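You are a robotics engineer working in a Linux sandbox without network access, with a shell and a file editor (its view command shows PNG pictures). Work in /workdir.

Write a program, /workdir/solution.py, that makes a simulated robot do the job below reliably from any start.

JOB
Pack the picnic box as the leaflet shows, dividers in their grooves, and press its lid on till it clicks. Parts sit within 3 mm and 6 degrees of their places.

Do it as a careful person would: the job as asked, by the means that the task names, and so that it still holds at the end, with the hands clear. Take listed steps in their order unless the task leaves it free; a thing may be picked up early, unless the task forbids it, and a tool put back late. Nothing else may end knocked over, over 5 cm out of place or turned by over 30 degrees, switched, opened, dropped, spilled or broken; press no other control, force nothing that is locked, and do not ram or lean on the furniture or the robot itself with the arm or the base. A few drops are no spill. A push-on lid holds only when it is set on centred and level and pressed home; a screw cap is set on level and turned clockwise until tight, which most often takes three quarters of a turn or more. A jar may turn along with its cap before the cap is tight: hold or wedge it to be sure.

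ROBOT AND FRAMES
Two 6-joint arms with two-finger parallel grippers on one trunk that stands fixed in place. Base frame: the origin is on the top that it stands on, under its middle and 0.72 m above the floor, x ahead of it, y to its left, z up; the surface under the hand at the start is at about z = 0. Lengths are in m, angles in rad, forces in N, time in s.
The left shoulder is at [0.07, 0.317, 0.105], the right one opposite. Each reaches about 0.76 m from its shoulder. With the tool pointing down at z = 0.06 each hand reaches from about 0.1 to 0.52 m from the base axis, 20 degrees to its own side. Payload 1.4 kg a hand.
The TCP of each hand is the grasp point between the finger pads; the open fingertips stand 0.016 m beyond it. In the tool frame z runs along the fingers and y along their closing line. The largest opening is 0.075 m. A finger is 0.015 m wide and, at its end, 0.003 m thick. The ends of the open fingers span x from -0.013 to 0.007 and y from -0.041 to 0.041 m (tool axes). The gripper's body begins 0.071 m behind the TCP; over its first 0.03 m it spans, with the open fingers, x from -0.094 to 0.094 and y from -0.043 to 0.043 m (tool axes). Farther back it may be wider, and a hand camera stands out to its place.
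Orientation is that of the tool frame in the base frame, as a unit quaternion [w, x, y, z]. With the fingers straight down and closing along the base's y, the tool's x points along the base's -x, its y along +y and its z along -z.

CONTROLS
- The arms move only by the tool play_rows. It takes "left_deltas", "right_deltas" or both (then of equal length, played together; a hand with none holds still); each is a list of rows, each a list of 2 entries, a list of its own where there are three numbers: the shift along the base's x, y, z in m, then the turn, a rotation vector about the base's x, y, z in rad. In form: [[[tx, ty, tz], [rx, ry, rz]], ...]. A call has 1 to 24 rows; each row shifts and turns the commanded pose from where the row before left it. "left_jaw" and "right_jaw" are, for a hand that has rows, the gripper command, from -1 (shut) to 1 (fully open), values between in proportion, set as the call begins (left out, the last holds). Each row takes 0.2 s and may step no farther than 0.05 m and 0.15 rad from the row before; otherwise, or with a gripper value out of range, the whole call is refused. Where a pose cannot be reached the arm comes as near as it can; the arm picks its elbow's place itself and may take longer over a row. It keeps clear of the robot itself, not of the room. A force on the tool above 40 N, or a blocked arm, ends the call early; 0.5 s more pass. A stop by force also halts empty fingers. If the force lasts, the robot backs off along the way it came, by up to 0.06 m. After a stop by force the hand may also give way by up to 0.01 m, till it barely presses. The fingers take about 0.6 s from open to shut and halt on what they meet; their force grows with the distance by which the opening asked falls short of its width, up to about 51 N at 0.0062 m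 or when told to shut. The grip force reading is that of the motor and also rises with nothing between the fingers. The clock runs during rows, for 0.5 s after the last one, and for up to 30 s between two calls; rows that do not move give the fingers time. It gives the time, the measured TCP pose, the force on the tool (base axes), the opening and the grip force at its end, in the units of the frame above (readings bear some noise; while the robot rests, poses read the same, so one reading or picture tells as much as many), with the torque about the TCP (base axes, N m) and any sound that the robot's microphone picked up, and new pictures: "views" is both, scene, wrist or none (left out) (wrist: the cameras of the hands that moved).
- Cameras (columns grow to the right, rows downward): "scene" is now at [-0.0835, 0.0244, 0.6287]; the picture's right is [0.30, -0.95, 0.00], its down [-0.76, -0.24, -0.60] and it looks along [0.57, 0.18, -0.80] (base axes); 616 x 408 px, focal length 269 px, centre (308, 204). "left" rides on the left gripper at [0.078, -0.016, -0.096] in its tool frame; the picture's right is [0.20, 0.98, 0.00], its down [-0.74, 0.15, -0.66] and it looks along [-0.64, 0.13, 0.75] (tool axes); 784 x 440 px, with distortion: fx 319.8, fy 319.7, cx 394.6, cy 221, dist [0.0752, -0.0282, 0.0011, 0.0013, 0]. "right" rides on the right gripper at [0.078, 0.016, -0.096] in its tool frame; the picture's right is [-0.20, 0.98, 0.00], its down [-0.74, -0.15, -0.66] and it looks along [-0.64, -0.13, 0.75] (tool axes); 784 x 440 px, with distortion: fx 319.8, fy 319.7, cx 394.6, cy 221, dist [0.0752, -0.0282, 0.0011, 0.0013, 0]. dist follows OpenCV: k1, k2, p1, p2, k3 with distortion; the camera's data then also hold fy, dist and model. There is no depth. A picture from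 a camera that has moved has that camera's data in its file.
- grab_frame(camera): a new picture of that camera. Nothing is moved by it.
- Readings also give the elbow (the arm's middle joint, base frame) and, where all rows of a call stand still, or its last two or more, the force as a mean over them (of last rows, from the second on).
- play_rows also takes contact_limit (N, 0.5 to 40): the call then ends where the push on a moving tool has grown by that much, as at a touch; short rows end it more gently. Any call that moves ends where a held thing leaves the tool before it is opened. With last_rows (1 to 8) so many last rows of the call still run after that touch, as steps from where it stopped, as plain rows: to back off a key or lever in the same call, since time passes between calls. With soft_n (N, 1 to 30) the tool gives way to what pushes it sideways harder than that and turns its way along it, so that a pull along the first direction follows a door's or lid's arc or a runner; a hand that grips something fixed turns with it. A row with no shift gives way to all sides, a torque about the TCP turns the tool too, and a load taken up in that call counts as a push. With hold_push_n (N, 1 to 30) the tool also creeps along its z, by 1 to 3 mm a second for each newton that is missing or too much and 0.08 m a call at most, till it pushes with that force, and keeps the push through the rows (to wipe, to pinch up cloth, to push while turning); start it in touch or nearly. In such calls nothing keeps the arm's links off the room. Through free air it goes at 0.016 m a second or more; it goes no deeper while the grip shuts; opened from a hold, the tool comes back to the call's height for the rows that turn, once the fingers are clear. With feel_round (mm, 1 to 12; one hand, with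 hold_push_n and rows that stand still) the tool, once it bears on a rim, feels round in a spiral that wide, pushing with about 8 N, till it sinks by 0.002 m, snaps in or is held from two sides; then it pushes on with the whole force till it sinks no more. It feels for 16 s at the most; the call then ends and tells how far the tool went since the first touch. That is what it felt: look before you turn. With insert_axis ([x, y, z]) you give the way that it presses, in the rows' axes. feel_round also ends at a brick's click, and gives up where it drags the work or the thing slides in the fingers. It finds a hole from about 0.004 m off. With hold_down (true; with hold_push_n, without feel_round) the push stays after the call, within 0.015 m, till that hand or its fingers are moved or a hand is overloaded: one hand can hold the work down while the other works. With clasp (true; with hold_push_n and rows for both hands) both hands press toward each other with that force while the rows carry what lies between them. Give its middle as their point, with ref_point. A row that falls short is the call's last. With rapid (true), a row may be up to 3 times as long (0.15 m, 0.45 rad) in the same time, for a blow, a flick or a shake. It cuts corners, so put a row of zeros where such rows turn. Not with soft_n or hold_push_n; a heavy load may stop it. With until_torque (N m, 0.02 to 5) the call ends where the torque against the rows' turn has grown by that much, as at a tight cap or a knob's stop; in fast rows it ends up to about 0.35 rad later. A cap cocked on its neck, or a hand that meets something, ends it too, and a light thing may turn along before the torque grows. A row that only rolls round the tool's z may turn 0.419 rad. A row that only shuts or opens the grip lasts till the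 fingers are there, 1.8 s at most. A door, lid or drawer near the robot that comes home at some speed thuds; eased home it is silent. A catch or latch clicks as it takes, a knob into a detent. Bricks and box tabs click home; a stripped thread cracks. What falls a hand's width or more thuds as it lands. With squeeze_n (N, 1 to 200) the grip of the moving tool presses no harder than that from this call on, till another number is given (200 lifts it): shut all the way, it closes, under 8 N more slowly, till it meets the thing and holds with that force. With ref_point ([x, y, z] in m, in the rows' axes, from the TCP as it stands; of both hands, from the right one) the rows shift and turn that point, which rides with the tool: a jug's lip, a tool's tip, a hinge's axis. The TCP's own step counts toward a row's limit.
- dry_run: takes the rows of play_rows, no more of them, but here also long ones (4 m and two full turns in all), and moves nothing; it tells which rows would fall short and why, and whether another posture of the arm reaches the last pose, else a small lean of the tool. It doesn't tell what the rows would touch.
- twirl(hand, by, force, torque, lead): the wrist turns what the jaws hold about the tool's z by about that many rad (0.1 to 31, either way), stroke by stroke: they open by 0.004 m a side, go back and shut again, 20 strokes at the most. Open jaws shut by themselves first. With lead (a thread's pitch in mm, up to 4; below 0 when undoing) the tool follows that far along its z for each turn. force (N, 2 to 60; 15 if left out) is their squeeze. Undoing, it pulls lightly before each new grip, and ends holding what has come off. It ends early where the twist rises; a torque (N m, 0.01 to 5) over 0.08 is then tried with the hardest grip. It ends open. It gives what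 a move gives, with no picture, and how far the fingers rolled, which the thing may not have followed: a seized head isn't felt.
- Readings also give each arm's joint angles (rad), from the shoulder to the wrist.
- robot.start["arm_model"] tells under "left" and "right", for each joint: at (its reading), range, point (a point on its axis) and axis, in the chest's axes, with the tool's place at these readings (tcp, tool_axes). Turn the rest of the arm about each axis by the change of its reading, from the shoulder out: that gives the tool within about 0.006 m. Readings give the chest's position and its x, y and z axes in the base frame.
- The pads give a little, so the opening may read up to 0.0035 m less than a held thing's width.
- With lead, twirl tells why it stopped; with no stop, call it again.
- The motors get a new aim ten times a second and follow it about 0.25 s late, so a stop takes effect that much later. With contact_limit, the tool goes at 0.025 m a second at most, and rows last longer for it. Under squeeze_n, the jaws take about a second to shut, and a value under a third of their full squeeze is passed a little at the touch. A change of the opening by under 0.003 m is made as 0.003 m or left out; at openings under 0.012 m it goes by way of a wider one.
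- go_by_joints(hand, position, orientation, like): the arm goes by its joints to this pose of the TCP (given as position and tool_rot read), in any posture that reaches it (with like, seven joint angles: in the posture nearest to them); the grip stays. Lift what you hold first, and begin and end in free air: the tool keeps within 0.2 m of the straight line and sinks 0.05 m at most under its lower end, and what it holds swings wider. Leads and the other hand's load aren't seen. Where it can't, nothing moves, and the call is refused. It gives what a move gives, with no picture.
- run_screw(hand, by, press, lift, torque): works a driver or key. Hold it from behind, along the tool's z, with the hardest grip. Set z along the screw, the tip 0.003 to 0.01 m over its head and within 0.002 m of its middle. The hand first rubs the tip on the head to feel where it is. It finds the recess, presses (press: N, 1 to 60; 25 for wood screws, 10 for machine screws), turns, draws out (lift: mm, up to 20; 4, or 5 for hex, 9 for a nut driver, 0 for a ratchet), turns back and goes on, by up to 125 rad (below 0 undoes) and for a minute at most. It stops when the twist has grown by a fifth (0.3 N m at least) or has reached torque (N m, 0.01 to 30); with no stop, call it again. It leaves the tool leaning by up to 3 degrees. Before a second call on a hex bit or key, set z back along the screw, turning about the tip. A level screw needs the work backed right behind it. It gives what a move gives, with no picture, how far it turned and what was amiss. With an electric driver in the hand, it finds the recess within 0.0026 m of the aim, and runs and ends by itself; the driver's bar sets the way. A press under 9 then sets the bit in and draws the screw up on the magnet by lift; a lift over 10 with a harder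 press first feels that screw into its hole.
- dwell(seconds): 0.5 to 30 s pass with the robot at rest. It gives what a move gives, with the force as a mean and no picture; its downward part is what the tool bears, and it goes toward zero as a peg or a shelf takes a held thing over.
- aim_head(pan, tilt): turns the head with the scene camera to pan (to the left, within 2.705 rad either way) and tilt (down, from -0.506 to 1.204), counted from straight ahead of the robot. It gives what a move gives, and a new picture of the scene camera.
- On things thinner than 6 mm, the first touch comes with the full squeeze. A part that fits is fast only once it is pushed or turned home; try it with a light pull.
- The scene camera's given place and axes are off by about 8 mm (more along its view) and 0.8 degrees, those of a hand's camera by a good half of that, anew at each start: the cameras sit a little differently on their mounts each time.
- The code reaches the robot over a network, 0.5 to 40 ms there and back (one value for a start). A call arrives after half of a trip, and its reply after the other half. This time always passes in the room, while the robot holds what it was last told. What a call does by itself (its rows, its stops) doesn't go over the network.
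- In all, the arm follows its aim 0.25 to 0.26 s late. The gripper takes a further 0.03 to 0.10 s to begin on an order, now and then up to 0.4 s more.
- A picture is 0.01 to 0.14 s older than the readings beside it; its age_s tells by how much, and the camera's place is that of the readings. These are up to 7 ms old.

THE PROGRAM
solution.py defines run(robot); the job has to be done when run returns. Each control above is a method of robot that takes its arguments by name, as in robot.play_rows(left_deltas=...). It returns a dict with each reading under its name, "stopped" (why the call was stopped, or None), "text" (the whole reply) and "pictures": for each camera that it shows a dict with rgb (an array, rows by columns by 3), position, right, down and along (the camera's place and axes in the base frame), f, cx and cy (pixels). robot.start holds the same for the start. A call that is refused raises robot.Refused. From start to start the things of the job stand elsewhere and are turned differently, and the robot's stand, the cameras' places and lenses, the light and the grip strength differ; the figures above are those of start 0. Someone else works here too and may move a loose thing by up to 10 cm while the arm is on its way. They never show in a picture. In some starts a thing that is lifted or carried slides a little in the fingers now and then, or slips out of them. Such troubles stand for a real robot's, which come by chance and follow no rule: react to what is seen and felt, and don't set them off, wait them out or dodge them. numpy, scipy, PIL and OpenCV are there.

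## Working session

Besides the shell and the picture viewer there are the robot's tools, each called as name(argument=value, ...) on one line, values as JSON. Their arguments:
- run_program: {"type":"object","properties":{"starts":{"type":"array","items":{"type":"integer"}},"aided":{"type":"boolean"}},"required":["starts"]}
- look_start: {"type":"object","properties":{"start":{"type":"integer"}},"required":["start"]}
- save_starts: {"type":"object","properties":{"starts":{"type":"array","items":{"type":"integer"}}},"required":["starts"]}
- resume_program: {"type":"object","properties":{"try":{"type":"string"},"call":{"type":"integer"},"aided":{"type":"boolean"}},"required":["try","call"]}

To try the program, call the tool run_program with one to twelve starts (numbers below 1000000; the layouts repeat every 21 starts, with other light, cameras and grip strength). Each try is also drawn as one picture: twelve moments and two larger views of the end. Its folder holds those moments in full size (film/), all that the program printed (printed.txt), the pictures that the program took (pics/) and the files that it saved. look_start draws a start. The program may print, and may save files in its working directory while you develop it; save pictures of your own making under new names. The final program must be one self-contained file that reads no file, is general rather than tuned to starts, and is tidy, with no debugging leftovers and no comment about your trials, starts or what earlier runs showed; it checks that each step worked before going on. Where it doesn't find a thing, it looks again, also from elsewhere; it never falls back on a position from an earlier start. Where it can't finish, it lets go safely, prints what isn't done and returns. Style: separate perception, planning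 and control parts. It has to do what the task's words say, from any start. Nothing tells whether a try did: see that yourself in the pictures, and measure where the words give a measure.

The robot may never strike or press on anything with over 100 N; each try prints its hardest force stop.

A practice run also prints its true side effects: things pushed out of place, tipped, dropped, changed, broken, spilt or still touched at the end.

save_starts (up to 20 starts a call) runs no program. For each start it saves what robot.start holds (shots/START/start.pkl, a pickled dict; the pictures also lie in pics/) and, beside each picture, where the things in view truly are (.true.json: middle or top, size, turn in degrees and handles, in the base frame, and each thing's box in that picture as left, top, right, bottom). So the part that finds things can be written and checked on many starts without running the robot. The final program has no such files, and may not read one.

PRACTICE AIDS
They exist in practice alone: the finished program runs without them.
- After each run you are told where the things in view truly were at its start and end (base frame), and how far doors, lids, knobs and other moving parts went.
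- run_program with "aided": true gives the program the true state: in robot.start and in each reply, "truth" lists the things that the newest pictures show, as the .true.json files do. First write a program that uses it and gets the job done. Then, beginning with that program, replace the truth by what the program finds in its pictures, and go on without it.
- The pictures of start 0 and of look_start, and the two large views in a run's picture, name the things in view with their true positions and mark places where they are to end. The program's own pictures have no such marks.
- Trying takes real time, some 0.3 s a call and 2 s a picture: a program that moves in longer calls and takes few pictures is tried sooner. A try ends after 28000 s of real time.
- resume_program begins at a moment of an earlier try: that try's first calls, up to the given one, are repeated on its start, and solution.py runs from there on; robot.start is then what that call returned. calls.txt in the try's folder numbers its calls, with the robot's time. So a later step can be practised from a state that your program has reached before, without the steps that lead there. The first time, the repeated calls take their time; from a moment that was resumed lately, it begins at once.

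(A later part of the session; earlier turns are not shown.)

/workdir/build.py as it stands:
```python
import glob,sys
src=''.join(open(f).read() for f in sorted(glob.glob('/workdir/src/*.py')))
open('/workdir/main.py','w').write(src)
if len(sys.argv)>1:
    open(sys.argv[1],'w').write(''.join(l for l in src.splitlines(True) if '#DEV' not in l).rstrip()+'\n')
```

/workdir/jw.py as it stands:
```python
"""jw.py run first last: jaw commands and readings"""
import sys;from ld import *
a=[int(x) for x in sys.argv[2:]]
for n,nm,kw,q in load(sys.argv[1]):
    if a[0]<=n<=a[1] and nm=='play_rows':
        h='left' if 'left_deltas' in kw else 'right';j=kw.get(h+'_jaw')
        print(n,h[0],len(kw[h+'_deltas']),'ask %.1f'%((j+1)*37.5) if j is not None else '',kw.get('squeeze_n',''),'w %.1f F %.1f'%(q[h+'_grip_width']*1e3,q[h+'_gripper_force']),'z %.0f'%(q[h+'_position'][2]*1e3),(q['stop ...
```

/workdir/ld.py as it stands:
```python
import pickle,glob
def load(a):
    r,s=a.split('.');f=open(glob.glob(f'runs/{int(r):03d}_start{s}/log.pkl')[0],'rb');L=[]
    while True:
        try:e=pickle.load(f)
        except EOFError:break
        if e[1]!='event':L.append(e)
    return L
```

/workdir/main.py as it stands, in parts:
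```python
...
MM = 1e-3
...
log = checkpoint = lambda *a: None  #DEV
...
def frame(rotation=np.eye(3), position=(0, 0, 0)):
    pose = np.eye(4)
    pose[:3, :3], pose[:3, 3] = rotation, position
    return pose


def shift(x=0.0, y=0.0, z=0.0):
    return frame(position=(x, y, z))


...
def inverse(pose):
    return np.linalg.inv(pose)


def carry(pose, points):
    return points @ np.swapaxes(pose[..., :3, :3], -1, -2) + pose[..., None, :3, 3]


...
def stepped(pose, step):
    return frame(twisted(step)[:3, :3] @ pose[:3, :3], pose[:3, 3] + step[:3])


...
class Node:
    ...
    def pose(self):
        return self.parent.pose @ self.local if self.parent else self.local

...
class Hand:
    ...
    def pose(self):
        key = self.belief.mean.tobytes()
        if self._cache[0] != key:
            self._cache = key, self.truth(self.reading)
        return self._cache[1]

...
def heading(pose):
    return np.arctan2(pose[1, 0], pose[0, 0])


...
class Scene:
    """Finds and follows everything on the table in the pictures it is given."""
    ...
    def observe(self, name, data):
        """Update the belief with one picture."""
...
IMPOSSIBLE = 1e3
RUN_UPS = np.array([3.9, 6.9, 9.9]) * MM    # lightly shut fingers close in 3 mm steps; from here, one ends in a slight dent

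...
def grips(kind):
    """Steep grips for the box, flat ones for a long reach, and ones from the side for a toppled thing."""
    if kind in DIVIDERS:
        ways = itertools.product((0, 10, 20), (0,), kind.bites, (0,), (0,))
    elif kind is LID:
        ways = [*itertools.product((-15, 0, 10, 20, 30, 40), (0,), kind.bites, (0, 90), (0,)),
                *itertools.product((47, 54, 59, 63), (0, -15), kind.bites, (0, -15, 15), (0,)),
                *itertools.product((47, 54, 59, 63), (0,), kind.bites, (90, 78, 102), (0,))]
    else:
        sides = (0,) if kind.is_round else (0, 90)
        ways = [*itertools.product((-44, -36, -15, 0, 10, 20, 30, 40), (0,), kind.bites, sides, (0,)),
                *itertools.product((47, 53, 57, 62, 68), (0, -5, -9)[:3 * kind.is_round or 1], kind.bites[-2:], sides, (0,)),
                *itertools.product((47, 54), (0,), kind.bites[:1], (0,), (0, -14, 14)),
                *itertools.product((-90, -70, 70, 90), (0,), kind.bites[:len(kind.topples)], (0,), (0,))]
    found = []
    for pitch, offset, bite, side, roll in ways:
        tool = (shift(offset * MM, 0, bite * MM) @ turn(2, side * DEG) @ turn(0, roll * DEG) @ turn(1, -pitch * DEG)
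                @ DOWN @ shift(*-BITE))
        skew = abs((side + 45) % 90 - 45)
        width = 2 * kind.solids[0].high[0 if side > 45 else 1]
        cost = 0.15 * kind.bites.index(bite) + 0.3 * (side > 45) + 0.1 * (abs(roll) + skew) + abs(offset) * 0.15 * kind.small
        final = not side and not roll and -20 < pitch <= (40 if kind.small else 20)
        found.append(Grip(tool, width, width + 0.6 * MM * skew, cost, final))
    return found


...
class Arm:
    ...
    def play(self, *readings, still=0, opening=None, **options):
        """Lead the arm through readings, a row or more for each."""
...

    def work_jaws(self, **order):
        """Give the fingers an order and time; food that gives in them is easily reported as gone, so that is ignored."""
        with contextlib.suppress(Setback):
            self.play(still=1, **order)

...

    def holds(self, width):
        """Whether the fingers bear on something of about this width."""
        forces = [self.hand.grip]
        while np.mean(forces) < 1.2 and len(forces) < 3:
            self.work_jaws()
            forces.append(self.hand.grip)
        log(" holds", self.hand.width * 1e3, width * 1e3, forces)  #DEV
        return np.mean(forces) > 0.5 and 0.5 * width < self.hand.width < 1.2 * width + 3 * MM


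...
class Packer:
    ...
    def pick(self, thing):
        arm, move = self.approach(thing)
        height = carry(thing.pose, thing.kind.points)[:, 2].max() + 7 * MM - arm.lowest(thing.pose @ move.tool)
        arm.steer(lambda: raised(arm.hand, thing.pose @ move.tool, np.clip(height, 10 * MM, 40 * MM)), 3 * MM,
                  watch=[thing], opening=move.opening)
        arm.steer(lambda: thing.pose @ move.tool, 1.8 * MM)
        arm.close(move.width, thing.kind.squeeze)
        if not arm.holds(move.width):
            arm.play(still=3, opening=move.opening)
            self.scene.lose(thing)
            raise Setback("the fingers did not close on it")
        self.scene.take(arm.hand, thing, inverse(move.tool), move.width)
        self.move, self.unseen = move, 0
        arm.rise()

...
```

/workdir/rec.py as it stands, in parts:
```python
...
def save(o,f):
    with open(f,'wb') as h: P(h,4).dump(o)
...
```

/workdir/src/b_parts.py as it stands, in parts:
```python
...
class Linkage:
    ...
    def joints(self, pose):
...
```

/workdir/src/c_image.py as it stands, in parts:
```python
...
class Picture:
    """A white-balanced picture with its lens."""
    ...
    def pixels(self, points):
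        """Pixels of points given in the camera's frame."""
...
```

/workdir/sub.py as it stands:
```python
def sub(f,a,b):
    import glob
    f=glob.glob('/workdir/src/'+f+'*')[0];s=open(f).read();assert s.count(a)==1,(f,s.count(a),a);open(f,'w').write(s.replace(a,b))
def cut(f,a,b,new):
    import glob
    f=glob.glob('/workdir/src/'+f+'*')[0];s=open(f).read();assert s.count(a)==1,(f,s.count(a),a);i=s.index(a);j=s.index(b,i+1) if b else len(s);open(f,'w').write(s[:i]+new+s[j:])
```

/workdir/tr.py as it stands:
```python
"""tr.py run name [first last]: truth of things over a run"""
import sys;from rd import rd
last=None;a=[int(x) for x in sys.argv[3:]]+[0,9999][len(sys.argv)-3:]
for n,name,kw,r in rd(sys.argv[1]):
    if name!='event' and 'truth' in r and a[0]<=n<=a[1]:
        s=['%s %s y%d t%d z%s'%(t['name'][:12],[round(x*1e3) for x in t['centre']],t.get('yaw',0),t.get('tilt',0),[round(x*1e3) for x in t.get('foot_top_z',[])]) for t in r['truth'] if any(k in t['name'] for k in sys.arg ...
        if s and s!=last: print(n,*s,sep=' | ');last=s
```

```bash
cd /workdir; cat > e.py <<'E'
from sub import *
sub('e','RUN_UPS = np.array([3.9, 6.9, 9.9]) * MM ','RUN_UPS = np.array([4.5, 7.5, 10.5]) * MM ')
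sub('e','''        width = 2 * kind.solids[0].high[0 if side > 45 else 1]
''','''        heights, halves = kind.solids[0].layers.T[[0, 1 if side > 45 else 2]]
        width = 2 * np.interp(np.linspace(bite - 5.5, bite + 12) * MM, heights, halves).max()
''')
cut('f','    def work_jaws(','    def holds(','''    def work_jaws(self, *readings, **order):
        """Give the fingers an order and time; food that gives in them is easily reported as gone, so that is ignored."""
        with contextlib.suppress(Setback):
            self.play(*readings, still=not readings, **order)

    def close(self, width, squeeze):
        """Shut the fingers on something of a width, with a force or else till it is slightly dented; tells if they hold it."""
        if squeeze:
            self.play(still=1, opening=0, squeeze_n=squeeze)
            return self.holds(width)
        start, force = self.hand.width, 1
        for tries_left in range(4, -1, -1):
            self.work_jaws(shift(z=0.2 * MM) @ self.command, self.command, opening=0, squeeze_n=force)
            dent = width - self.hand.width
            log(" nip", "%.1f" % ((start - width) * 1e3), force, "%.1f" % (dent * 1e3), self.hand.grip)  #DEV
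            if dent > width / 3:
                return False
            if (1.5 * MM < dent < 4.6 * MM and self.hand.grip < 3.5) or not tries_left:
                break
            force = min(self.hand.grip + 0.6, 3) if dent < 0 and self.hand.grip > 1.3 else 1
            self.work_jaws(opening=max(start, width + RUN_UPS[0]), squeeze_n=200)
        self.work_jaws(opening=self.hand.width + 0.2 * MM, squeeze_n=200)
        return dent > 1.5 * MM or self.holds(width)

''')
sub('f','''        arm.close(move.width, thing.kind.squeeze)
        if not arm.holds(move.width):
            arm.play(still=3, opening=move.opening)
''','''        if not arm.close(move.width, thing.kind.squeeze):
            arm.play(still=3, opening=move.opening, squeeze_n=200)
''')
E
python3 e.py; python3 build.py; python3 lg.py 28.9 440 600; python3 jw.py 28.9 470 484; grep -n "" runs/028_start9/dev.txt | awk '$2>=455 && $2<=485' | cut -c1-220 | head -70
```

```text
## 9 | 447 OM ok0.34 | 447 OM l20° =0.46 | 474 BO r36°> !stopped in row 6 (right hand): | 477 BO r36°> !stopped in row 3 (right hand):+ | 481 BO r36°> =aside | 505 BO l10° =0.61[0.7 -1.7 0.1 -0. -0. -0.] | 528 BO ok0.61 | 528 box .20 .17 .29 .29 .45 .19 .65 1.22 .68 .79 .40 .39 .59 | 534 RC l0° =0.15 | 564 box .18 .20 .36 .33 .48 .22 .65 .14 .70 1.28 .39 .38 .57 | 570 GC l0° !the fingers did not close on i | 589 GC l9°
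470 l 6   w 39.3 F 0.9 z 39  629.5
472 l 2 ask 50.7  w 50.3 F 0.1 z 39  631.9
473 l 6   w 50.3 F 0.0 z 85  633.6
475 l 7   w 50.3 F 0.1 z 149  638.3
477 r 10 ask 32.5  w 32.3 F 0.0 z 130 stopped in row 6 (right hand): the force on the to 639.8
479 r 7 ask 32.5  w 32.5 F 0.5 z 126 stopped in row 3 (right hand): the force on the to 643.2
481 r 7 ask 32.5  w 32.5 F 0.6 z 120 stopped in row 3 (right hand): the force on the to 646.4
483 r 13 ask 32.5  w 32.5 F 0.1 z 85  652.0
542: 455  604.7  1511   look left 0.1s mat 0.97/73 | WIDE | omelette 0.99/78 | bottle 0.97/68
543: 455  604.7  1511    miss [-7.3 -1.7  0.1 13.2 -5.5 66.4]
544: 456  606.4  1514    slide [-0.8 -0.3 -0.7  3.  -0.4 -3.5] [ 2.  -2.2 -0.4]
545: 457  606.4  1516   look left 0.1s mat 1.00/70 | omelette 0.99/80 | bottle 0.96/68
546: 457  606.4  1516    miss [  0.9  -0.4   0.9 -15.2   5.5   7.7]
547: 458  608.1  1520  nip 52.0 1 39.300000000000004 1.0
548: 460  609.6  1525  holds 39.300000000000004 42.2 [1.1, 1.8]
549: 461  611.7  1530    slide [  8.   -7.2   1.7 -32.  -33.6  -4.6] [-2.5  3.2 -1.8]
550: 462  611.7  1531 bring room 4.252924912990656
551: 464  621.0  1554    travel [ 1.4  1.5  1.1  3.1 -3.4  9.7]
552: 465  621.0  1557   look left 0.6s mat 1.00/182 | box 0.83/177 | long divider 0.99/92 | short divider 0.64/39 | omelette 0.98/66
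553: 466  623.6  1564    slide [-0.4 -0.5 -0.3  3.   2.1 -0.5] [-2.2  0.3 -0.7]
554: 467  623.6  1566   look left 0.8s mat 0.98/188 | box 0.81/241 | long divider 0.92/85 | short divider 0.66/32 | omelette 0.95/66
555: 467  623.6  1566    miss [ 0.2 -0.2  0.2 -8.6  1.8 -3. ]
556: 468  626.5  1574    slide [-0.4  0.2  0.   0.2  1.8  2. ] [-0.1 -0.6 -0.1]
557: 469  626.5  1577   look left 1.3s mat 1.00/139 | box 0.67/299 | long divider 0.92/60 | short divider 0.55/29 | WIDE | omelette 0.92/65
558: 469  626.5  1577    miss [  0.7   0.1   0.5 -55.5  52.2   0.7]
559: 470  629.5  1585    slide [ 0.3 -0.7  0.4 -2.9 -2.3  0.8] [-0.1  1.3 -1.6]
560: 471  629.5  1588   look left 1.2s mat 1.00/138 | box 0.70/296 | long divider 0.95/63 | short divider 0.72/25 | omelette 0.85/65
561: 471  629.5  1588    miss [-0.5  0.4 -0.5  5.9 -3.  -2.1]
562: 473  633.6  1598    slide [ 1.2 -1.1 -1.9  1.9  0.9  0.3] [ 0.4 -0.4 -0.6]
563: 474  633.6  1600   look left 0.5s mat 0.99/191 | box 0.87/199 | long divider 0.97/78 | short divider 0.85/55 | omelette 0.90/67
564: 474  633.6  1600 DONE omelette 0.46 [ 1.3  0.5 -0.1  0.1  0.4  0.3]
565: 474  633.6  1600 ===  omelette
566: 474  633.6  1600 PACKED omelette 0.46
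567: 474  633.6  1600 ===  bottle
568: 474  633.6  1602 pick bottle right [3.5 4.9] [300.2 -87.9  10.8] tilt 36 False
569: 475  638.3  1609    travel [-1.  -0.5  0.8 -8.1 -3.6 -6.5]
570: 477  639.8  1612 STOP stopped in row 6 (right hand): the force on the tool passed its limit at 40 N (the readings are from after the stop); the commanded pose is now the measured one [('stopped in row 6 (right hand)
571: 477  639.8  1612 SETBACK stopped in row 6 (right hand): the force on the tool passed its limit at 40 N (the readings are from after the stop); the commanded pose is now the measured one
572: 477  639.8  1612 ===  bottle
573: 477  639.8  1615 pick bottle right [3.5 4.9] [300.2 -87.9  10.8] tilt 36 False
574: 479  643.2  1620 STOP stopped in row 3 (right hand): the force on the tool passed its limit at 41 N (the readings are from after the stop); the commanded pose is now the measured one [('stopped in row 3 (right hand)
575: 479  643.2  1620 SETBACK stopped in row 3 (right hand): the force on the tool passed its limit at 41 N (the readings are from after the stop); the commanded pose is now the measured one
576: 479  643.2  1620 ===  bottle
577: 479  643.2  1622 pick bottle right [3.5 4.9] [300.2 -87.9  10.8] tilt 36 False
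578: 481  646.4  1627 STOP stopped in row 3 (right hand): the force on the tool passed its limit at 40 N (the readings are from after the stop); the commanded pose is now the measured one [('stopped in row 3 (right hand)
579: 481  646.4  1627 SETBACK stopped in row 3 (right hand): the force on the tool passed its limit at 40 N (the readings are from after the stop); the commanded pose is now the measured one
580: 481  646.4  1627 ===  bottle
581: 481  646.4  1629 pick bottle right [3.5 4.9] [300.2 -87.9  10.8] tilt 36 False
582: 483  652.0  1638    travel [  0.4  -6.3   3.  -39.8   4.3   8.2]
583: 484  652.0  1640   look right 0.1s fingers 0.98/179 | mat 1.00/122 | bottle 1.00/69
```

```bash
cd /workdir; cat > a.py <<'E'
from ld import *
import numpy as np
np.set_printoptions(precision=3,suppress=True,linewidth=200)
for n,nm,kw,q in load('28.9'):
    if 474<=n<=483 and nm=='play_rows':
        print(n,'R',q['right_position'],q['right_joint angles'],q['right_wrist_force'],q['right_elbow'],'L',q['left_position'],q['left_elbow'],[k for k in q if 'leant' in k or k=='heard'],q.get('heard'))
        if n in(477,479): print(np.array(kw['right_deltas']).reshape(-1,6)); print(q['text'][:600])
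E
python3 a.py; python3 tr.py 28.9 "bottle,lid" 474 484 | head
```

```text
475 R [0.2629, -0.3444, 0.1519] [-0.246, -0.04, 0.0, 1.766, 1.454, 1.548, 0.058] [-0.2, 0.3, -0.3] [0.0691, -0.302, 0.369] L [0.2645, 0.364, 0.149] [0.0511, 0.2981, 0.3671] [] None
477 R [0.3027, -0.261, 0.1303] [-0.007, 0.204, 0.0, 1.641, 1.492, 1.459, 0.529] [1.2, 1.5, 8.7] [0.1341, -0.3, 0.3641] L [0.2644, 0.3642, 0.1489] [0.0511, 0.2981, 0.3671] [] None
[[ 0.018  0.029 -0.006  0.07   0.032 -0.055]
 [ 0.014  0.031 -0.007  0.064  0.05  -0.058]
 [ 0.011  0.032 -0.007  0.055  0.063 -0.058]
 [ 0.008  0.033 -0.007  0.046  0.075 -0.059]
 [ 0.006  0.033 -0.008  0.035  0.085 -0.058]
 [ 0.003  0.033 -0.008  0.023  0.095 -0.057]
 [-0.     0.033 -0.009  0.01   0.103 -0.055]
 [-0.003  0.033 -0.01  -0.003  0.109 -0.052]
 [ 0.     0.     0.     0.     0.     0.   ]
 [ 0.     0.     0.     0.     0.     0.   ]]
clock: 639.8
left_position: [0.2644, 0.3642, 0.1489]
left_tool_rot: [0.03, -0.115, 0.993, 0.027]
left_wrist_force: [0.1, -0.2, 0.0]
left_wrist_torque: [0.0, 0.02, -0.01]
left_grip_width: 0.0503
left_gripper_force: 0.1
left_joint angles: [-0.262, -0.11, 0.0, 1.827, 1.358, 1.616, -0.033]
left_elbow: [0.0511, 0.2981, 0.3671]
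right_position: [0.3027, -0.261, 0.1303]
right_tool_rot: [-0.109, 0.269, 0.957, 0.029]
right_wrist_force: [1.2, 1.5, 8.7]
right_wrist_torque: [-0.78, -0.46, 0.09]
right_grip_width: 0.0323
right_gripper_force: 0.0
right_joint angles: [-0.007, 0.204, 0.0, 1.641, 1.492, 1.459, 0
479 R [0.307, -0.2525, 0.1258] [0.051, 0.258, 0.0, 1.595, 1.529, 1.529, 0.682] [-0.3, -0.6, 11.7] [0.1471, -0.2951, 0.36] L [0.2645, 0.364, 0.1489] [0.0511, 0.2981, 0.3671] [] None
[[ 0.009  0.035 -0.009  0.068  0.054 -0.053]
 [ 0.006  0.035 -0.009  0.059  0.067 -0.053]
 [ 0.003  0.035 -0.008  0.05   0.079 -0.053]
 [ 0.     0.039 -0.009  0.044  0.102 -0.058]
 [-0.002  0.03  -0.007  0.025  0.088 -0.043]
 [ 0.     0.     0.     0.     0.     0.   ]
 [ 0.     0.     0.     0.     0.     0.   ]]
clock: 643.2
left_position: [0.2645, 0.364, 0.1489]
left_tool_rot: [0.03, -0.115, 0.993, 0.027]
left_wrist_force: [-0.1, -1.1, -0.1]
left_wrist_torque: [0.0, -0.01, 0.01]
left_grip_width: 0.0503
left_gripper_force: 0.0
left_joint angles: [-0.262, -0.11, 0.0, 1.827, 1.36, 1.616, -0.033]
left_elbow: [0.0511, 0.2981, 0.3671]
right_position: [0.307, -0.2525, 0.1258]
right_tool_rot: [-0.12, 0.31, 0.943, -0.024]
right_wrist_force: [-0.3, -0.6, 11.7]
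right_wrist_torque: [-0.88, -0.85, 0.09]
right_grip_width: 0.0325
right_gripper_force: 0.5
right_joint angles: [0.051, 0.258, 0.0, 1.595, 1.529, 1.529, 
481 R [0.309, -0.2519, 0.1204] [0.089, 0.291, 0.0, 1.576, 1.55, 1.602, 0.794] [-0.6, 1.6, 11.2] [0.155, -0.2911, 0.3579] L [0.2644, 0.3643, 0.1488] [0.0511, 0.2981, 0.3671] [] None
483 R [0.3183, -0.0814, 0.0846] [0.319, 0.564, 0.0, 1.552, 1.389, 0.958, 1.035] [-1.2, 0.3, 0.2] [0.213, -0.2491, 0.3281] L [0.2644, 0.3642, 0.1488] [0.0511, 0.2981, 0.3671] [] None
474 | sauce bottle [310, -79, 10] y-134 t90 z[-2, 23] | snap lid [709, 464, 31] y49 t0 z[6, 55]
```

```bash
cd /workdir; ls runs/028_start9 runs/028_start9/film; cat > a.py <<'E'
from ld import *
import numpy as np, rec, main as M
np.set_printoptions(precision=3,suppress=True,linewidth=200)
L=load('28.9')
for t in L[0][3]['truth']: print({k:t[k] for k in t if k in('name','middle','top','size','turn')})
pk=rec.load('runs/028_start9/snap/cp0477.pkl');s=pk.scene
for t in (s.leaflet,s.cloth,s.mat,s.rack): print(t.kind.name,t.known and (t.pose[:3,3],M.heading(t.pose)/M.DEG))
E
python3 a.py
```

```text
runs/028_start9:
calls.txt
dev.txt
film
film.png
log.pkl
pics
printed.txt
snap
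solution.py

runs/028_start9/film:
00_0s.png
01_42s.png
02_82s.png
03_108s.png
04_155s.png
05_218s.png
06_307s.png
07_435s.png
08_600s.png
09_701s.png
10_819s.png
11_943s.png
{'name': 'seaweed rice roll', 'size': [0.036, 0.036, 0.03]}
{'name': 'long divider', 'size': [0.183, 0.003, 0.034]}
{'name': 'short divider', 'size': [0.082, 0.003, 0.034]}
{'name': 'sauce bottle', 'size': [0.021, 0.021, 0.039]}
{'name': 'seaweed rice roll', 'size': [0.036, 0.036, 0.03]}
{'name': 'seaweed rice roll', 'size': [0.036, 0.036, 0.03]}
{'name': 'seaweed rice roll', 'size': [0.036, 0.036, 0.03]}
{'name': 'fluted cup', 'size': [0.047, 0.045, 0.023]}
{'name': 'rice cake', 'size': [0.03, 0.03, 0.031]}
{'name': 'fluted cup', 'size': [0.047, 0.045, 0.023]}
{'name': 'rice cake', 'size': [0.03, 0.03, 0.031]}
{'name': 'omelette slice', 'size': [0.019, 0.042, 0.029]}
{'name': 'omelette slice', 'size': [0.019, 0.042, 0.029]}
{'name': 'snap lid', 'size': [0.197, 0.145, 0.049]}
{'name': 'flags drawer'}
{'name': 'candles drawer'}
leaflet (array([0.566, 0.164, 0.001]), np.float64(-133.54496064739635))
cloth (array([0.807, 0.732, 0.   ]), np.float64(0.24554154915081955))
mat (array([0.427, 0.29 , 0.   ]), np.float64(-134.88526718439388))
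rack (array([0.272, 0.027, 0.006]), np.float64(-135.0435394487445))
```

View /workdir/shots/9/pics/000_scene.png

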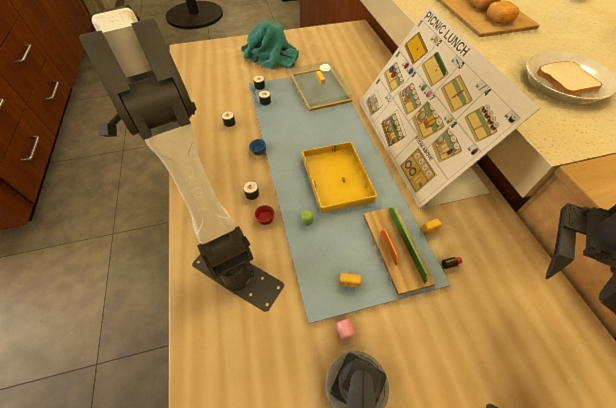

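```bash
cd /workdir; cat > a.py <<'E'
from ld import *
import numpy as np, rec, main as M
np.set_printoptions(precision=3,suppress=True,linewidth=200)
L=load('28.9')
print(L[0][3]['arm_model']['right']['range'])
pk=rec.load('runs/028_start9/snap/cp0477.pkl');s=pk.scene;h=s.hands['right']
print('offsets',s.belief.mean[h.offsets],np.sqrt(np.diag(s.belief.cov)[h.offsets]))
def R(q):
    w,*x=q['right_tool_rot'];return M.frame(M.Rotation.from_quat([*x,w]).as_matrix(),q['right_position'])
prev=None
for n,nm,kw,q in L:
    if nm=='play_rows':
        if n in(477,479,481,483):
            c=R(prev)
            for r in kw['right_deltas']:
                c=M.stepped(c,np.ravel(r));print(n,h.linkage.joints(c),c[:3,3])
            print(' end',h.linkage.joints(R(q)),q['right_joint angles'])
        prev=q
# all runs: max j4 readings
import glob
for d in sorted(glob.glob('runs/028_*')):
    s=d.split('start')[1];J={'left':[],'right':[]}
    for n,nm,kw,q in load('28.'+s):
        if nm=='play_rows':
            for k in J:
                if k+'_deltas' in kw: J[k].append(q[k+'_joint angles'])
    for k in J: print(s,k,np.min(J[k],0),np.max(J[k],0))
E
python3 a.py
```

```text
[[-2.58309, 3.01942], [-1.53589, 2.05949], [0.0, 0.0], [0.03491, 3.05433], [-1.53589, 1.53589], [0.03491, 3.10669], [-2.05949, 2.05949]]
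offsets [ 0.019 -0.016  0.015 -0.038 -0.034  0.019] [0.014 0.018 0.018 0.009 0.008 0.009]
477 [-0.175  0.038  1.728  1.453  0.094 -0.179] [ 0.28  -0.315  0.146]
477 [-0.106  0.114  1.698  1.45   0.162 -0.301] [ 0.294 -0.285  0.138]
477 [-0.036  0.189  1.668  1.448  0.23  -0.423] [ 0.306 -0.253  0.131]
477 [ 0.034  0.265  1.637  1.445  0.299 -0.545] [ 0.314 -0.22   0.124]
477 [ 0.104  0.34   1.607  1.443  0.367 -0.667] [ 0.32  -0.187  0.116]
477 [ 0.174  0.416  1.577  1.441  0.436 -0.79 ] [ 0.322 -0.154  0.108]
477 [ 0.244  0.491  1.547  1.438  0.504 -0.912] [ 0.322 -0.12   0.099]
477 [ 0.314  0.567  1.516  1.436  0.572 -1.034] [ 0.319 -0.087  0.089]
477 [ 0.314  0.567  1.516  1.436  0.572 -1.034] [ 0.319 -0.087  0.089]
477 [ 0.314  0.567  1.516  1.436  0.572 -1.034] [ 0.319 -0.087  0.089]
 end [-0.008  0.207  1.639  1.493  0.113 -0.529] [-0.007, 0.204, 0.0, 1.641, 1.492, 1.459, 0.529]
479 [ 0.056  0.279  1.616  1.48   0.205 -0.629] [ 0.312 -0.226  0.121]
479 [ 0.12   0.351  1.593  1.468  0.298 -0.73 ] [ 0.318 -0.191  0.112]
479 [ 0.185  0.423  1.57   1.456  0.39  -0.831] [ 0.321 -0.156  0.104]
479 [ 0.257  0.504  1.545  1.442  0.494 -0.944] [ 0.321 -0.117  0.095]
479 [ 0.313  0.567  1.525  1.431  0.575 -1.032] [ 0.318 -0.088  0.088]
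479 [ 0.313  0.567  1.525  1.431  0.575 -1.032] [ 0.318 -0.088  0.088]
479 [ 0.313  0.567  1.525  1.431  0.575 -1.032] [ 0.318 -0.088  0.088]
 end [ 0.051  0.26   1.594  1.53   0.041 -0.681] [0.051, 0.258, 0.0, 1.595, 1.529, 1.529, 0.682]
481 [ 0.103  0.322  1.58   1.51   0.148 -0.751] [ 0.314 -0.219  0.116]
481 [ 0.162  0.391  1.564  1.488  0.268 -0.83 ] [ 0.319 -0.181  0.107]
481 [ 0.221  0.46   1.549  1.465  0.388 -0.909] [ 0.321 -0.144  0.098]
481 [ 0.281  0.529  1.533  1.443  0.508 -0.988] [ 0.32  -0.107  0.091]
481 [ 0.313  0.567  1.525  1.431  0.575 -1.032] [ 0.318 -0.088  0.088]
481 [ 0.313  0.567  1.525  1.431  0.575 -1.032] [ 0.318 -0.088  0.088]
481 [ 0.313  0.567  1.525  1.431  0.575 -1.032] [ 0.318 -0.088  0.088]
 end [ 0.087  0.292  1.575  1.55  -0.033 -0.792] [0.089, 0.291, 0.0, 1.576, 1.55, 1.602, 0.794]
483 [ 0.099  0.221  1.672  1.526 -0.016 -0.804] [ 0.29  -0.248  0.119]
483 [ 0.119  0.148  1.774  1.501  0.017 -0.825] [ 0.268 -0.239  0.116]
483 [ 0.163  0.054  1.91   1.468  0.084 -0.87 ] [ 0.238 -0.222  0.112]
483 [ 0.232 -0.018  2.033  1.424  0.186 -0.94 ] [ 0.21  -0.197  0.105]
483 [ 0.315  0.007  2.085  1.351  0.334 -1.028] [ 0.201 -0.159  0.097]
483 [ 0.342  0.133  2.012  1.309  0.438 -1.061] [ 0.221 -0.131  0.093]
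483 [ 0.343  0.244  1.916  1.31   0.492 -1.064] [ 0.244 -0.115  0.091]
483 [ 0.338  0.349  1.808  1.33   0.531 -1.059] [ 0.267 -0.103  0.089]
483 [ 0.33   0.434  1.707  1.36   0.555 -1.051] [ 0.286 -0.095  0.088]
483 [ 0.325  0.486  1.639  1.385  0.566 -1.045] [ 0.298 -0.091  0.088]
483 [ 0.313  0.567  1.525  1.431  0.575 -1.032] [ 0.318 -0.088  0.088]
483 [ 0.313  0.567  1.525  1.431  0.575 -1.032] [ 0.318 -0.088  0.088]
483 [ 0.313  0.567  1.525  1.431  0.575 -1.032] [ 0.318 -0.088  0.088]
 end [ 0.318  0.565  1.552  1.388  0.613 -1.033] [0.319, 0.564, 0.0, 1.552, 1.389, 0.958, 1.035]
1 left [-0.658 -0.354  0.     0.4    0.15   0.955 -1.806] [1.475 1.215 0.    2.471 1.51  2.079 1.768]
1 right [-0.255 -0.103  0.     0.588  0.628  0.878 -1.407] [1.19  1.026 0.    2.061 1.435 1.799 0.274]
13 left [-0.853 -0.344  0.     0.663 -0.052  1.459 -1.89 ] [1.525 1.044 0.    2.513 1.494 2.381 1.737]
13 right [-0.262 -0.099  0.     1.819  1.419  1.569  0.   ] [-0.262 -0.099  0.     1.819  1.421  1.571  0.   ]
14 left [-0.841 -0.489  0.     0.658  0.047  0.853 -2.037] [1.634 1.038 0.    2.653 1.403 2.489 1.616]
14 right [-0.262 -0.106  0.     1.827  1.417  1.573  0.   ] [-0.262 -0.105  0.     1.829  1.419  1.573  0.007]
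3 left [-1.056 -0.377  0.     0.454 -0.037  0.773 -1.787] [1.639 1.276 0.    2.604 1.496 2.522 1.772]
3 right [-0.262 -0.106  0.     1.826  1.421  1.574  0.002] [-0.262 -0.105  0.     1.827  1.421  1.576  0.002]
5 left [-0.4   -0.656  0.     0.531  0.824  1.222 -1.623] [1.073 0.935 0.    2.635 1.463 1.812 1.686]
5 right [-0.585 -0.295  0.     0.789  0.641  1.248 -1.768] [1.47  0.815 0.    2.417 1.491 1.747 1.677]
9 left [-1.14  -0.503  0.     0.672  0.054  0.719 -1.866] [2.356 0.951 0.    2.517 1.463 2.239 1.751]
9 right [-0.257 -0.101  0.     1.309 -0.143  0.885 -0.393] [1.449 0.564 0.    2.407 1.55  1.723 1.644]
```

```bash
cd /workdir; python3 -c "
from PIL import Image
a=Image.open('runs/028_start9/film/08_600s.png');b=Image.open('runs/028_start9/film/09_701s.png');c=Image.open('shots/9/pics/000_right.png').rotate(180)
print(a.size,c.size)
W=Image.new('RGB',(a.width*2,a.height+c.height));W.paste(a,(0,0));W.paste(b,(a.width,0));W.paste(c,(0,a.height));W.save('v/a.png')
"; python3 -c "
import pickle;s=pickle.load(open('/workdir/shots/9/start.pkl','rb'));print(s['right_position'],s['left_position'])"
```

```text
(640, 400) (784, 440)
[0.2996, -0.2414, 0.1306] [0.1875, 0.626, 0.1135]
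```

View /workdir/v/a.png

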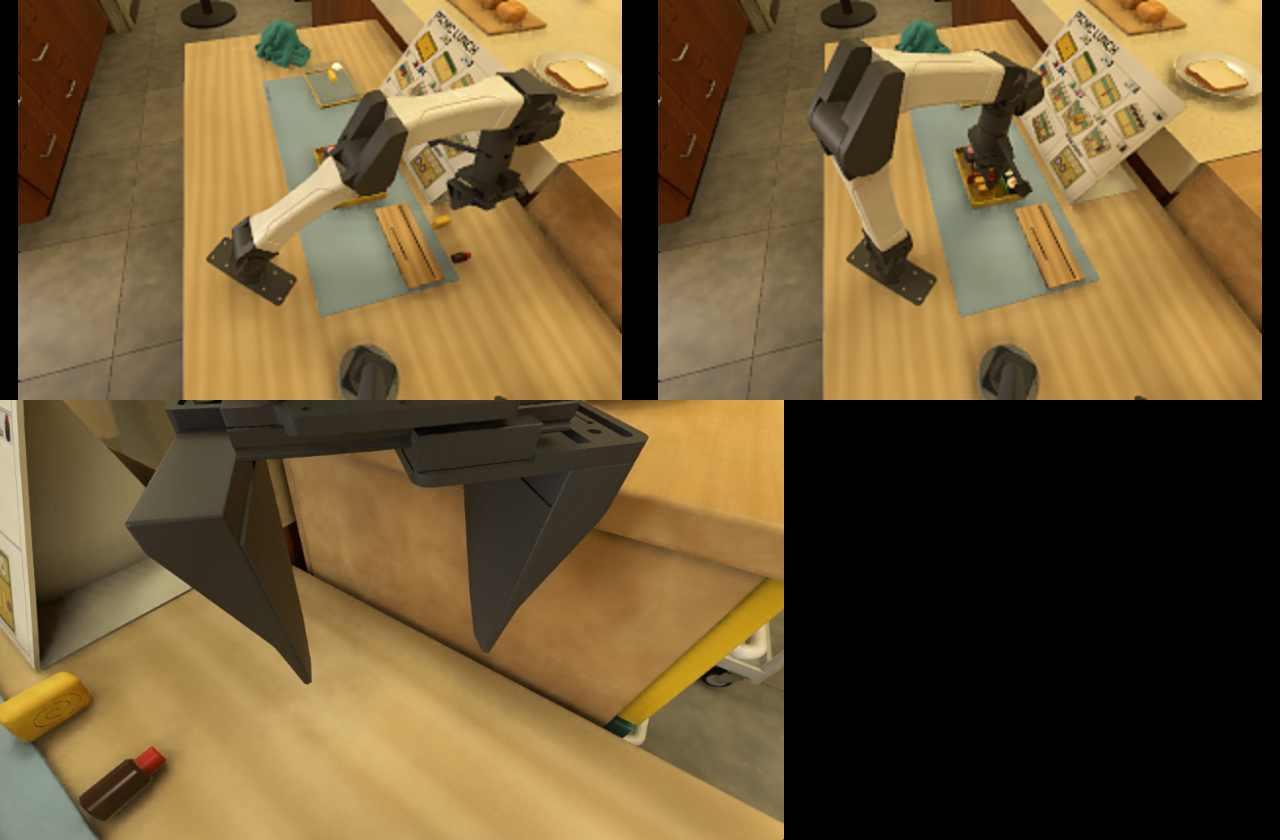

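```bash
cd /workdir; python3 -c "
from PIL import Image,ImageDraw
W=Image.new('RGB',(5*400,5*265))
for k in range(21):
    a=Image.open(f'shots/{k}/pics/000_scene.png').resize((400,265));ImageDraw.Draw(a).text((5,5),str(k),fill=(255,0,0));W.paste(a,(k%5*400,k//5*265))
W.save('v/a.png')
"; python3 -c "
import json,glob
for k in range(21):
    for f in sorted(glob.glob(f'/workdir/shots/{k}/pics/000_scene.true.json')):
        T=json.load(open(f))
        T=T if isinstance(T,list) else T.get('things',T)
        print(k,[ {a:b for a,b in t.items() if a!='box'} for t in T if not any(w in t['name'] for w in ('roll','divider','bottle','cup','cake','omelette','lid','box'))])
" | cut -c1-330
```

```text
0 [{'name': 'flags drawer', 'centre': [0.437, -0.414, 0.042], 'handles': [[0.337, -0.513, 0.055]], 'moves': 'slides', 'axis': [-0.71, -0.71, 0.0], 'now': 0.0, 'shut_open': [0.0, 0.22]}, {'name': 'candles drawer', 'centre': [0.437, -0.414, -0.098], 'handles': [[0.337, -0.513, -0.085]], 'moves': 'slides', 'axis': [-0.71, -0.71, 0.
1 [{'name': 'flags drawer', 'centre': [0.437, -0.414, 0.042], 'handles': [[0.337, -0.513, 0.055]], 'moves': 'slides', 'axis': [-0.71, -0.71, 0.0], 'now': 0.0, 'shut_open': [0.0, 0.22]}, {'name': 'candles drawer', 'centre': [0.437, -0.414, -0.098], 'handles': [[0.337, -0.513, -0.085]], 'moves': 'slides', 'axis': [-0.71, -0.71, 0.
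2 [{'name': 'flags drawer', 'centre': [0.437, -0.414, 0.042], 'handles': [[0.337, -0.513, 0.055]], 'moves': 'slides', 'axis': [-0.71, -0.71, 0.0], 'now': 0.0, 'shut_open': [0.0, 0.22]}, {'name': 'candles drawer', 'centre': [0.437, -0.414, -0.098], 'handles': [[0.337, -0.513, -0.085]], 'moves': 'slides', 'axis': [-0.71, -0.71, 0.
3 [{'name': 'flags drawer', 'centre': [0.437, -0.414, 0.042], 'handles': [[0.337, -0.513, 0.055]], 'moves': 'slides', 'axis': [-0.71, -0.71, 0.0], 'now': 0.0, 'shut_open': [0.0, 0.22]}]
4 [{'name': 'flags drawer', 'centre': [0.437, -0.414, 0.042], 'handles': [[0.337, -0.513, 0.055]], 'moves': 'slides', 'axis': [-0.71, -0.71, 0.0], 'now': 0.0, 'shut_open': [0.0, 0.22]}, {'name': 'candles drawer', 'centre': [0.437, -0.414, -0.098], 'handles': [[0.337, -0.513, -0.085]], 'moves': 'slides', 'axis': [-0.71, -0.71, 0.
5 [{'name': 'picnic lunch kit board', 'centre': [0.35, -0.03, 0.009], 'size': [0.8, 0.3, 0.018], 'yaw': -90.0, 'tilt': 0, 'foot_top_z': [0.0, 0.018]}]
6 [{'name': 'flags drawer', 'centre': [0.437, -0.414, 0.042], 'handles': [[0.337, -0.513, 0.055]], 'moves': 'slides', 'axis': [-0.71, -0.71, 0.0], 'now': 0.0, 'shut_open': [0.0, 0.22]}, {'name': 'candles drawer', 'centre': [0.437, -0.414, -0.098], 'handles': [[0.337, -0.513, -0.085]], 'moves': 'slides', 'axis': [-0.71, -0.71, 0.
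7 [{'name': 'flags drawer', 'centre': [0.437, -0.414, 0.042], 'handles': [[0.337, -0.513, 0.055]], 'moves': 'slides', 'axis': [-0.71, -0.71, 0.0], 'now': 0.0, 'shut_open': [0.0, 0.22]}, {'name': 'candles drawer', 'centre': [0.437, -0.414, -0.098], 'handles': [[0.337, -0.513, -0.085]], 'moves': 'slides', 'axis': [-0.71, -0.71, 0.
8 [{'name': 'flags drawer', 'centre': [0.437, -0.414, 0.042], 'handles': [[0.337, -0.513, 0.055]], 'moves': 'slides', 'axis': [-0.71, -0.71, 0.0], 'now': 0.0, 'shut_open': [0.0, 0.22]}, {'name': 'candles drawer', 'centre': [0.437, -0.414, -0.098], 'handles': [[0.337, -0.513, -0.085]], 'moves': 'slides', 'axis': [-0.71, -0.71, 0.
9 [{'name': 'flags drawer', 'centre': [0.437, -0.414, 0.042], 'handles': [[0.337, -0.513, 0.055]], 'moves': 'slides', 'axis': [-0.71, -0.71, 0.0], 'now': 0.0, 'shut_open': [0.0, 0.22]}, {'name': 'candles drawer', 'centre': [0.437, -0.414, -0.098], 'handles': [[0.337, -0.513, -0.085]], 'moves': 'slides', 'axis': [-0.71, -0.71, 0.
10 [{'name': 'picnic lunch kit board', 'centre': [0.35, -0.03, 0.009], 'size': [0.8, 0.3, 0.018], 'yaw': -90.0, 'tilt': 0, 'foot_top_z': [0.0, 0.018]}]
11 [{'name': 'flags drawer', 'centre': [0.437, -0.414, 0.042], 'handles': [[0.337, -0.513, 0.055]], 'moves': 'slides', 'axis': [-0.71, -0.71, 0.0], 'now': 0.0, 'shut_open': [0.0, 0.22]}, {'name': 'candles drawer', 'centre': [0.437, -0.414, -0.098], 'handles': [[0.337, -0.513, -0.085]], 'moves': 'slides', 'axis': [-0.71, -0.71, 0
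12 [{'name': 'flags drawer', 'centre': [0.437, -0.414, 0.042], 'handles': [[0.337, -0.513, 0.055]], 'moves': 'slides', 'axis': [-0.71, -0.71, 0.0], 'now': 0.0, 'shut_open': [0.0, 0.22]}, {'name': 'candles drawer', 'centre': [0.437, -0.414, -0.098], 'handles': [[0.337, -0.513, -0.085]], 'moves': 'slides', 'axis': [-0.71, -0.71, 0
13 [{'name': 'flags drawer', 'centre': [0.437, -0.414, 0.042], 'handles': [[0.337, -0.513, 0.055]], 'moves': 'slides', 'axis': [-0.71, -0.71, 0.0], 'now': 0.0, 'shut_open': [0.0, 0.22]}]
14 [{'name': 'flags drawer', 'centre': [0.437, -0.414, 0.042], 'handles': [[0.337, -0.513, 0.055]], 'moves': 'slides', 'axis': [-0.71, -0.71, 0.0], 'now': 0.0, 'shut_open': [0.0, 0.22]}, {'name': 'candles drawer', 'centre': [0.437, -0.414, -0.098], 'handles': [[0.337, -0.513, -0.085]], 'moves': 'slides', 'axis': [-0.71, -0.71, 0
15 [{'name': 'flags drawer', 'centre': [0.437, -0.414, 0.042], 'handles': [[0.337, -0.513, 0.055]], 'moves': 'slides', 'axis': [-0.71, -0.71, 0.0], 'now': 0.0, 'shut_open': [0.0, 0.22]}, {'name': 'candles drawer', 'centre': [0.437, -0.414, -0.098], 'handles': [[0.337, -0.513, -0.085]], 'moves': 'slides', 'axis': [-0.71, -0.71, 0
16 [{'name': 'flags drawer', 'centre': [0.437, -0.414, 0.042], 'handles': [[0.337, -0.513, 0.055]], 'moves': 'slides', 'axis': [-0.71, -0.71, 0.0], 'now': 0.0, 'shut_open': [0.0, 0.22]}]
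17 [{'name': 'picnic lunch kit board', 'centre': [0.35, -0.03, 0.009], 'size': [0.8, 0.3, 0.018], 'yaw': -90.0, 'tilt': 0, 'foot_top_z': [0.0, 0.018]}, {'name': 'teal class t-shirt', 'centre': [0.303, 0.534, 0.032], 'corners': [[0.232, 0.634, 0.004], [0.202, 0.585, 0.004], [0.35, 0.417, 0.008], [0.402, 0.49, 0.002]], 'top_z': 0.
18 [{'name': 'flags drawer', 'centre': [0.437, -0.414, 0.042], 'handles': [[0.337, -0.513, 0.055]], 'moves': 'slides', 'axis': [-0.71, -0.71, 0.0], 'now': 0.0, 'shut_open': [0.0, 0.22]}]
19 [{'name': 'flags drawer', 'centre': [0.437, -0.414, 0.042], 'handles': [[0.337, -0.513, 0.055]], 'moves': 'slides', 'axis': [-0.71, -0.71, 0.0], 'now': 0.0, 'shut_open': [0.0, 0.22]}, {'name': 'candles drawer', 'centre': [0.437, -0.414, -0.098], 'handles': [[0.337, -0.513, -0.085]], 'moves': 'slides', 'axis': [-0.71, -0.71, 0
20 [{'name': 'flags drawer', 'centre': [0.437, -0.414, 0.042], 'handles': [[0.337, -0.513, 0.055]], 'moves': 'slides', 'axis': [-0.71, -0.71, 0.0], 'now': 0.0, 'shut_open': [0.0, 0.22]}, {'name': 'candles drawer', 'centre': [0.437, -0.414, -0.098], 'handles': [[0.337, -0.513, -0.085]], 'moves': 'slides', 'axis': [-0.71, -0.71, 0
```

View /workdir/v/a.png

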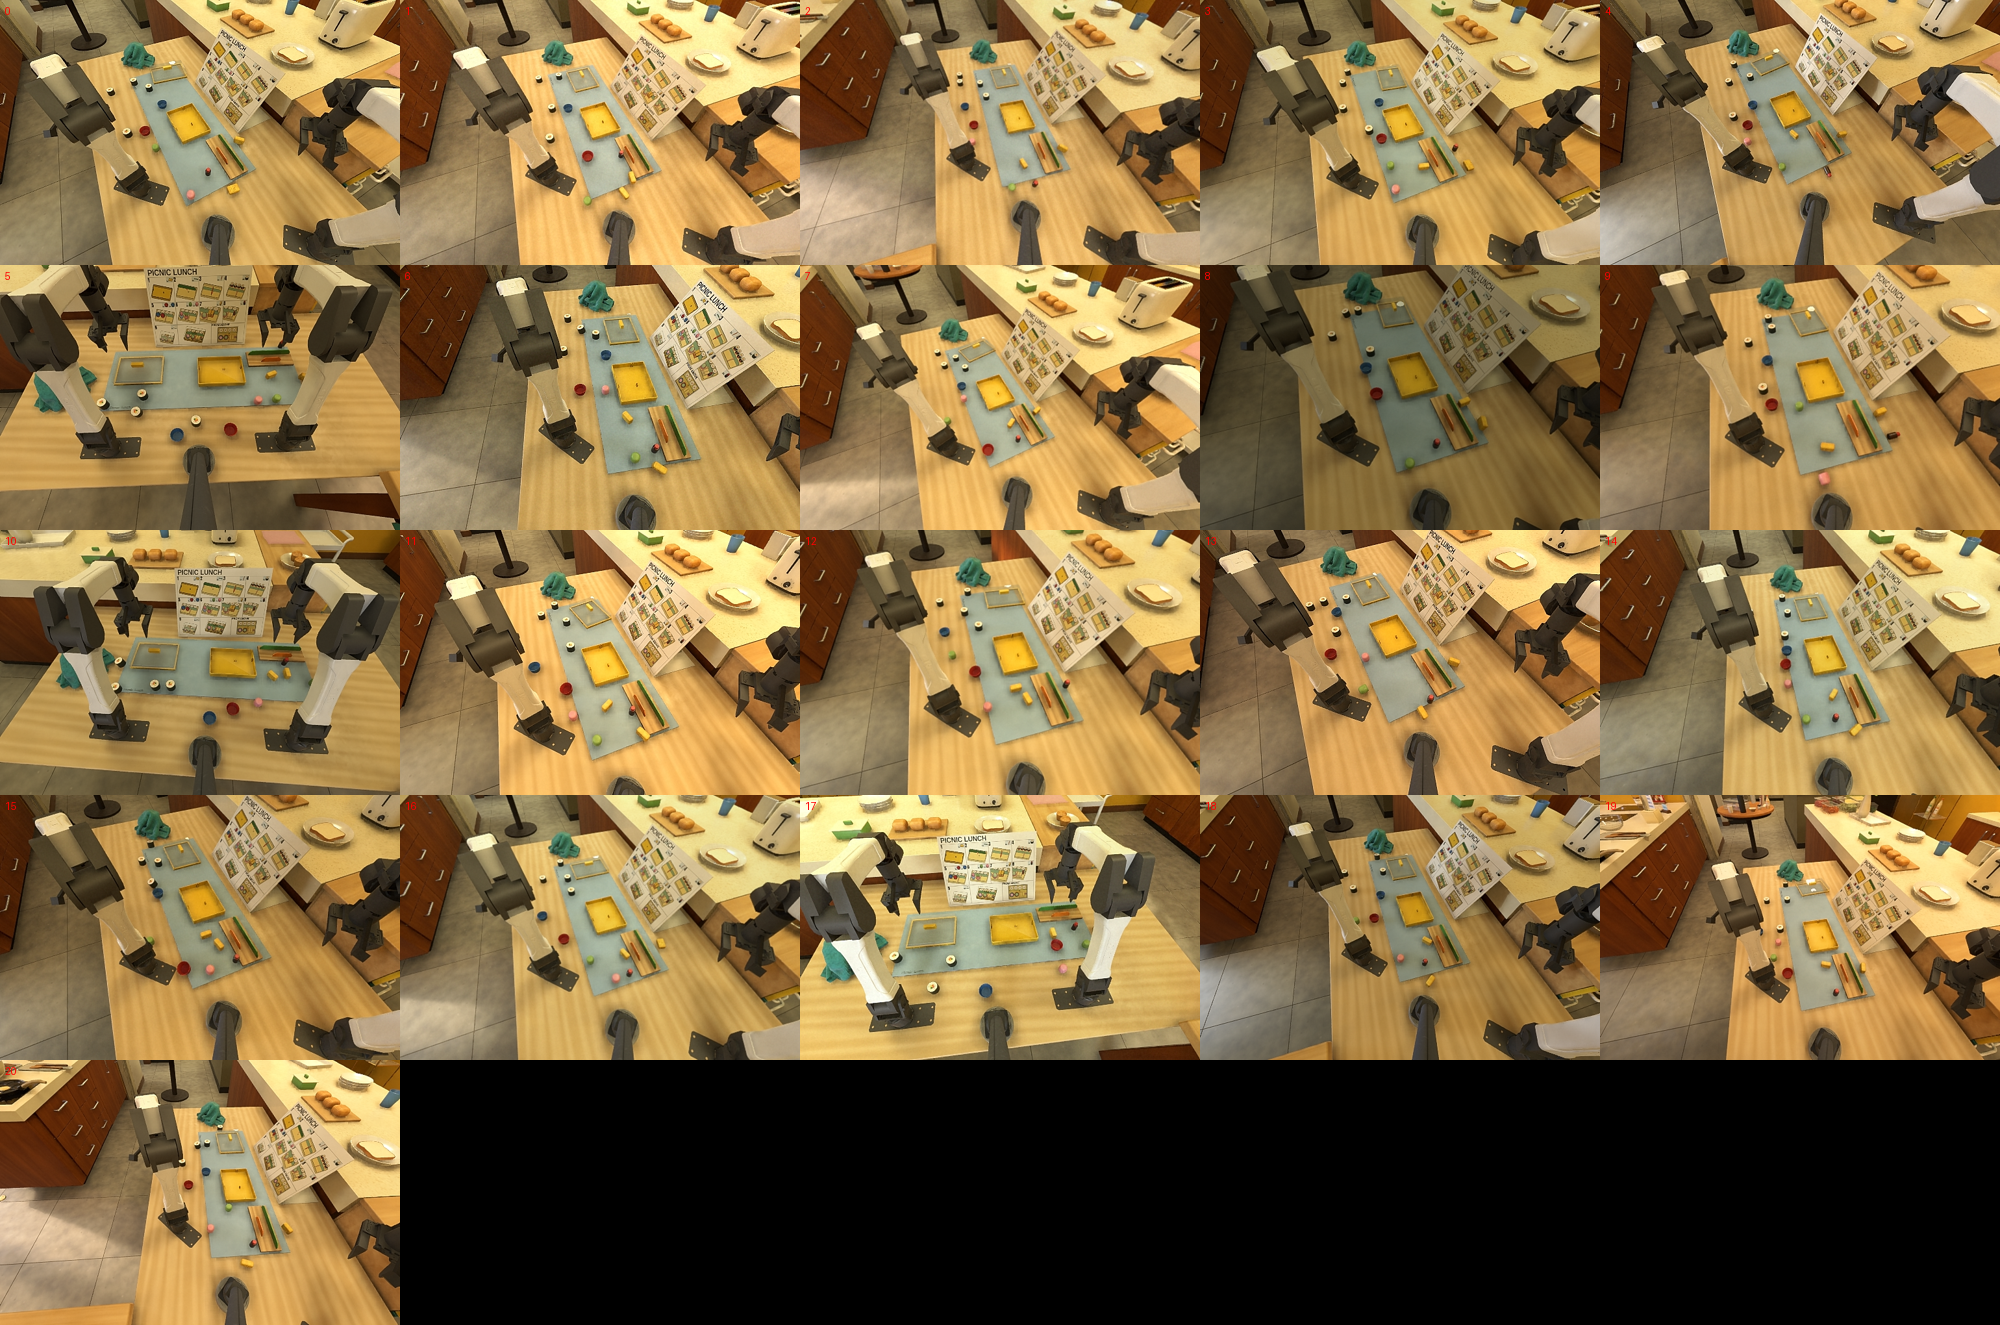

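```bash
cd /workdir; cat > a.py <<'E'
import numpy as np, rec, main as M,cv2,pickle
from PIL import Image
ims=[]
for k in (4,9,5):
    st=pickle.load(open(f'shots/{k}/start.pkl','rb'))
    s=M.Scene(st);s.observe('scene',st['pictures']['scene'])
    for cam in('scene','right'):
        d=st['pictures'][cam];P=M.Picture(d,np.ones(3));im=cv2.resize(np.array(d['rgb']),None,fx=1,fy=1).copy()
        view=M.inverse(s.cameras[cam].pose)
        def line(a,b,c):
            pts=M.carry(view@s.mat.pose,np.linspace(a,b,60));px=P.pixels(pts)
            for p,q in zip(px,pts):
                if q[2]>.02 and abs(p).max()<2000 and np.hypot(*q[:2])<1.5*q[2]: cv2.circle(im,(int(p[0]),int(p[1])),1,c,-1)
        line((-.7,.31,0),(.7,.31,0),(255,0,0))
        line((.2,.31,.12),(.62,.31,.12),(0,0,255));line((.62,.31,.12),(.62,.7,.12),(0,0,255))
        line((-.7,.31,.2),(.2,.31,.2),(0,255,0))
        ims.append(im)
W=np.zeros((440*3,616+784,3),'u1')
for i,im in enumerate(ims): W[i//2*440:i//2*440+im.shape[0],(i%2)*616:(i%2)*616+im.shape[1]]=im if i%2==0 else im[::-1,::-1]
Image.fromarray(W).save('v/a.png')
E
python3 a.py
```

```text
(no output)
```

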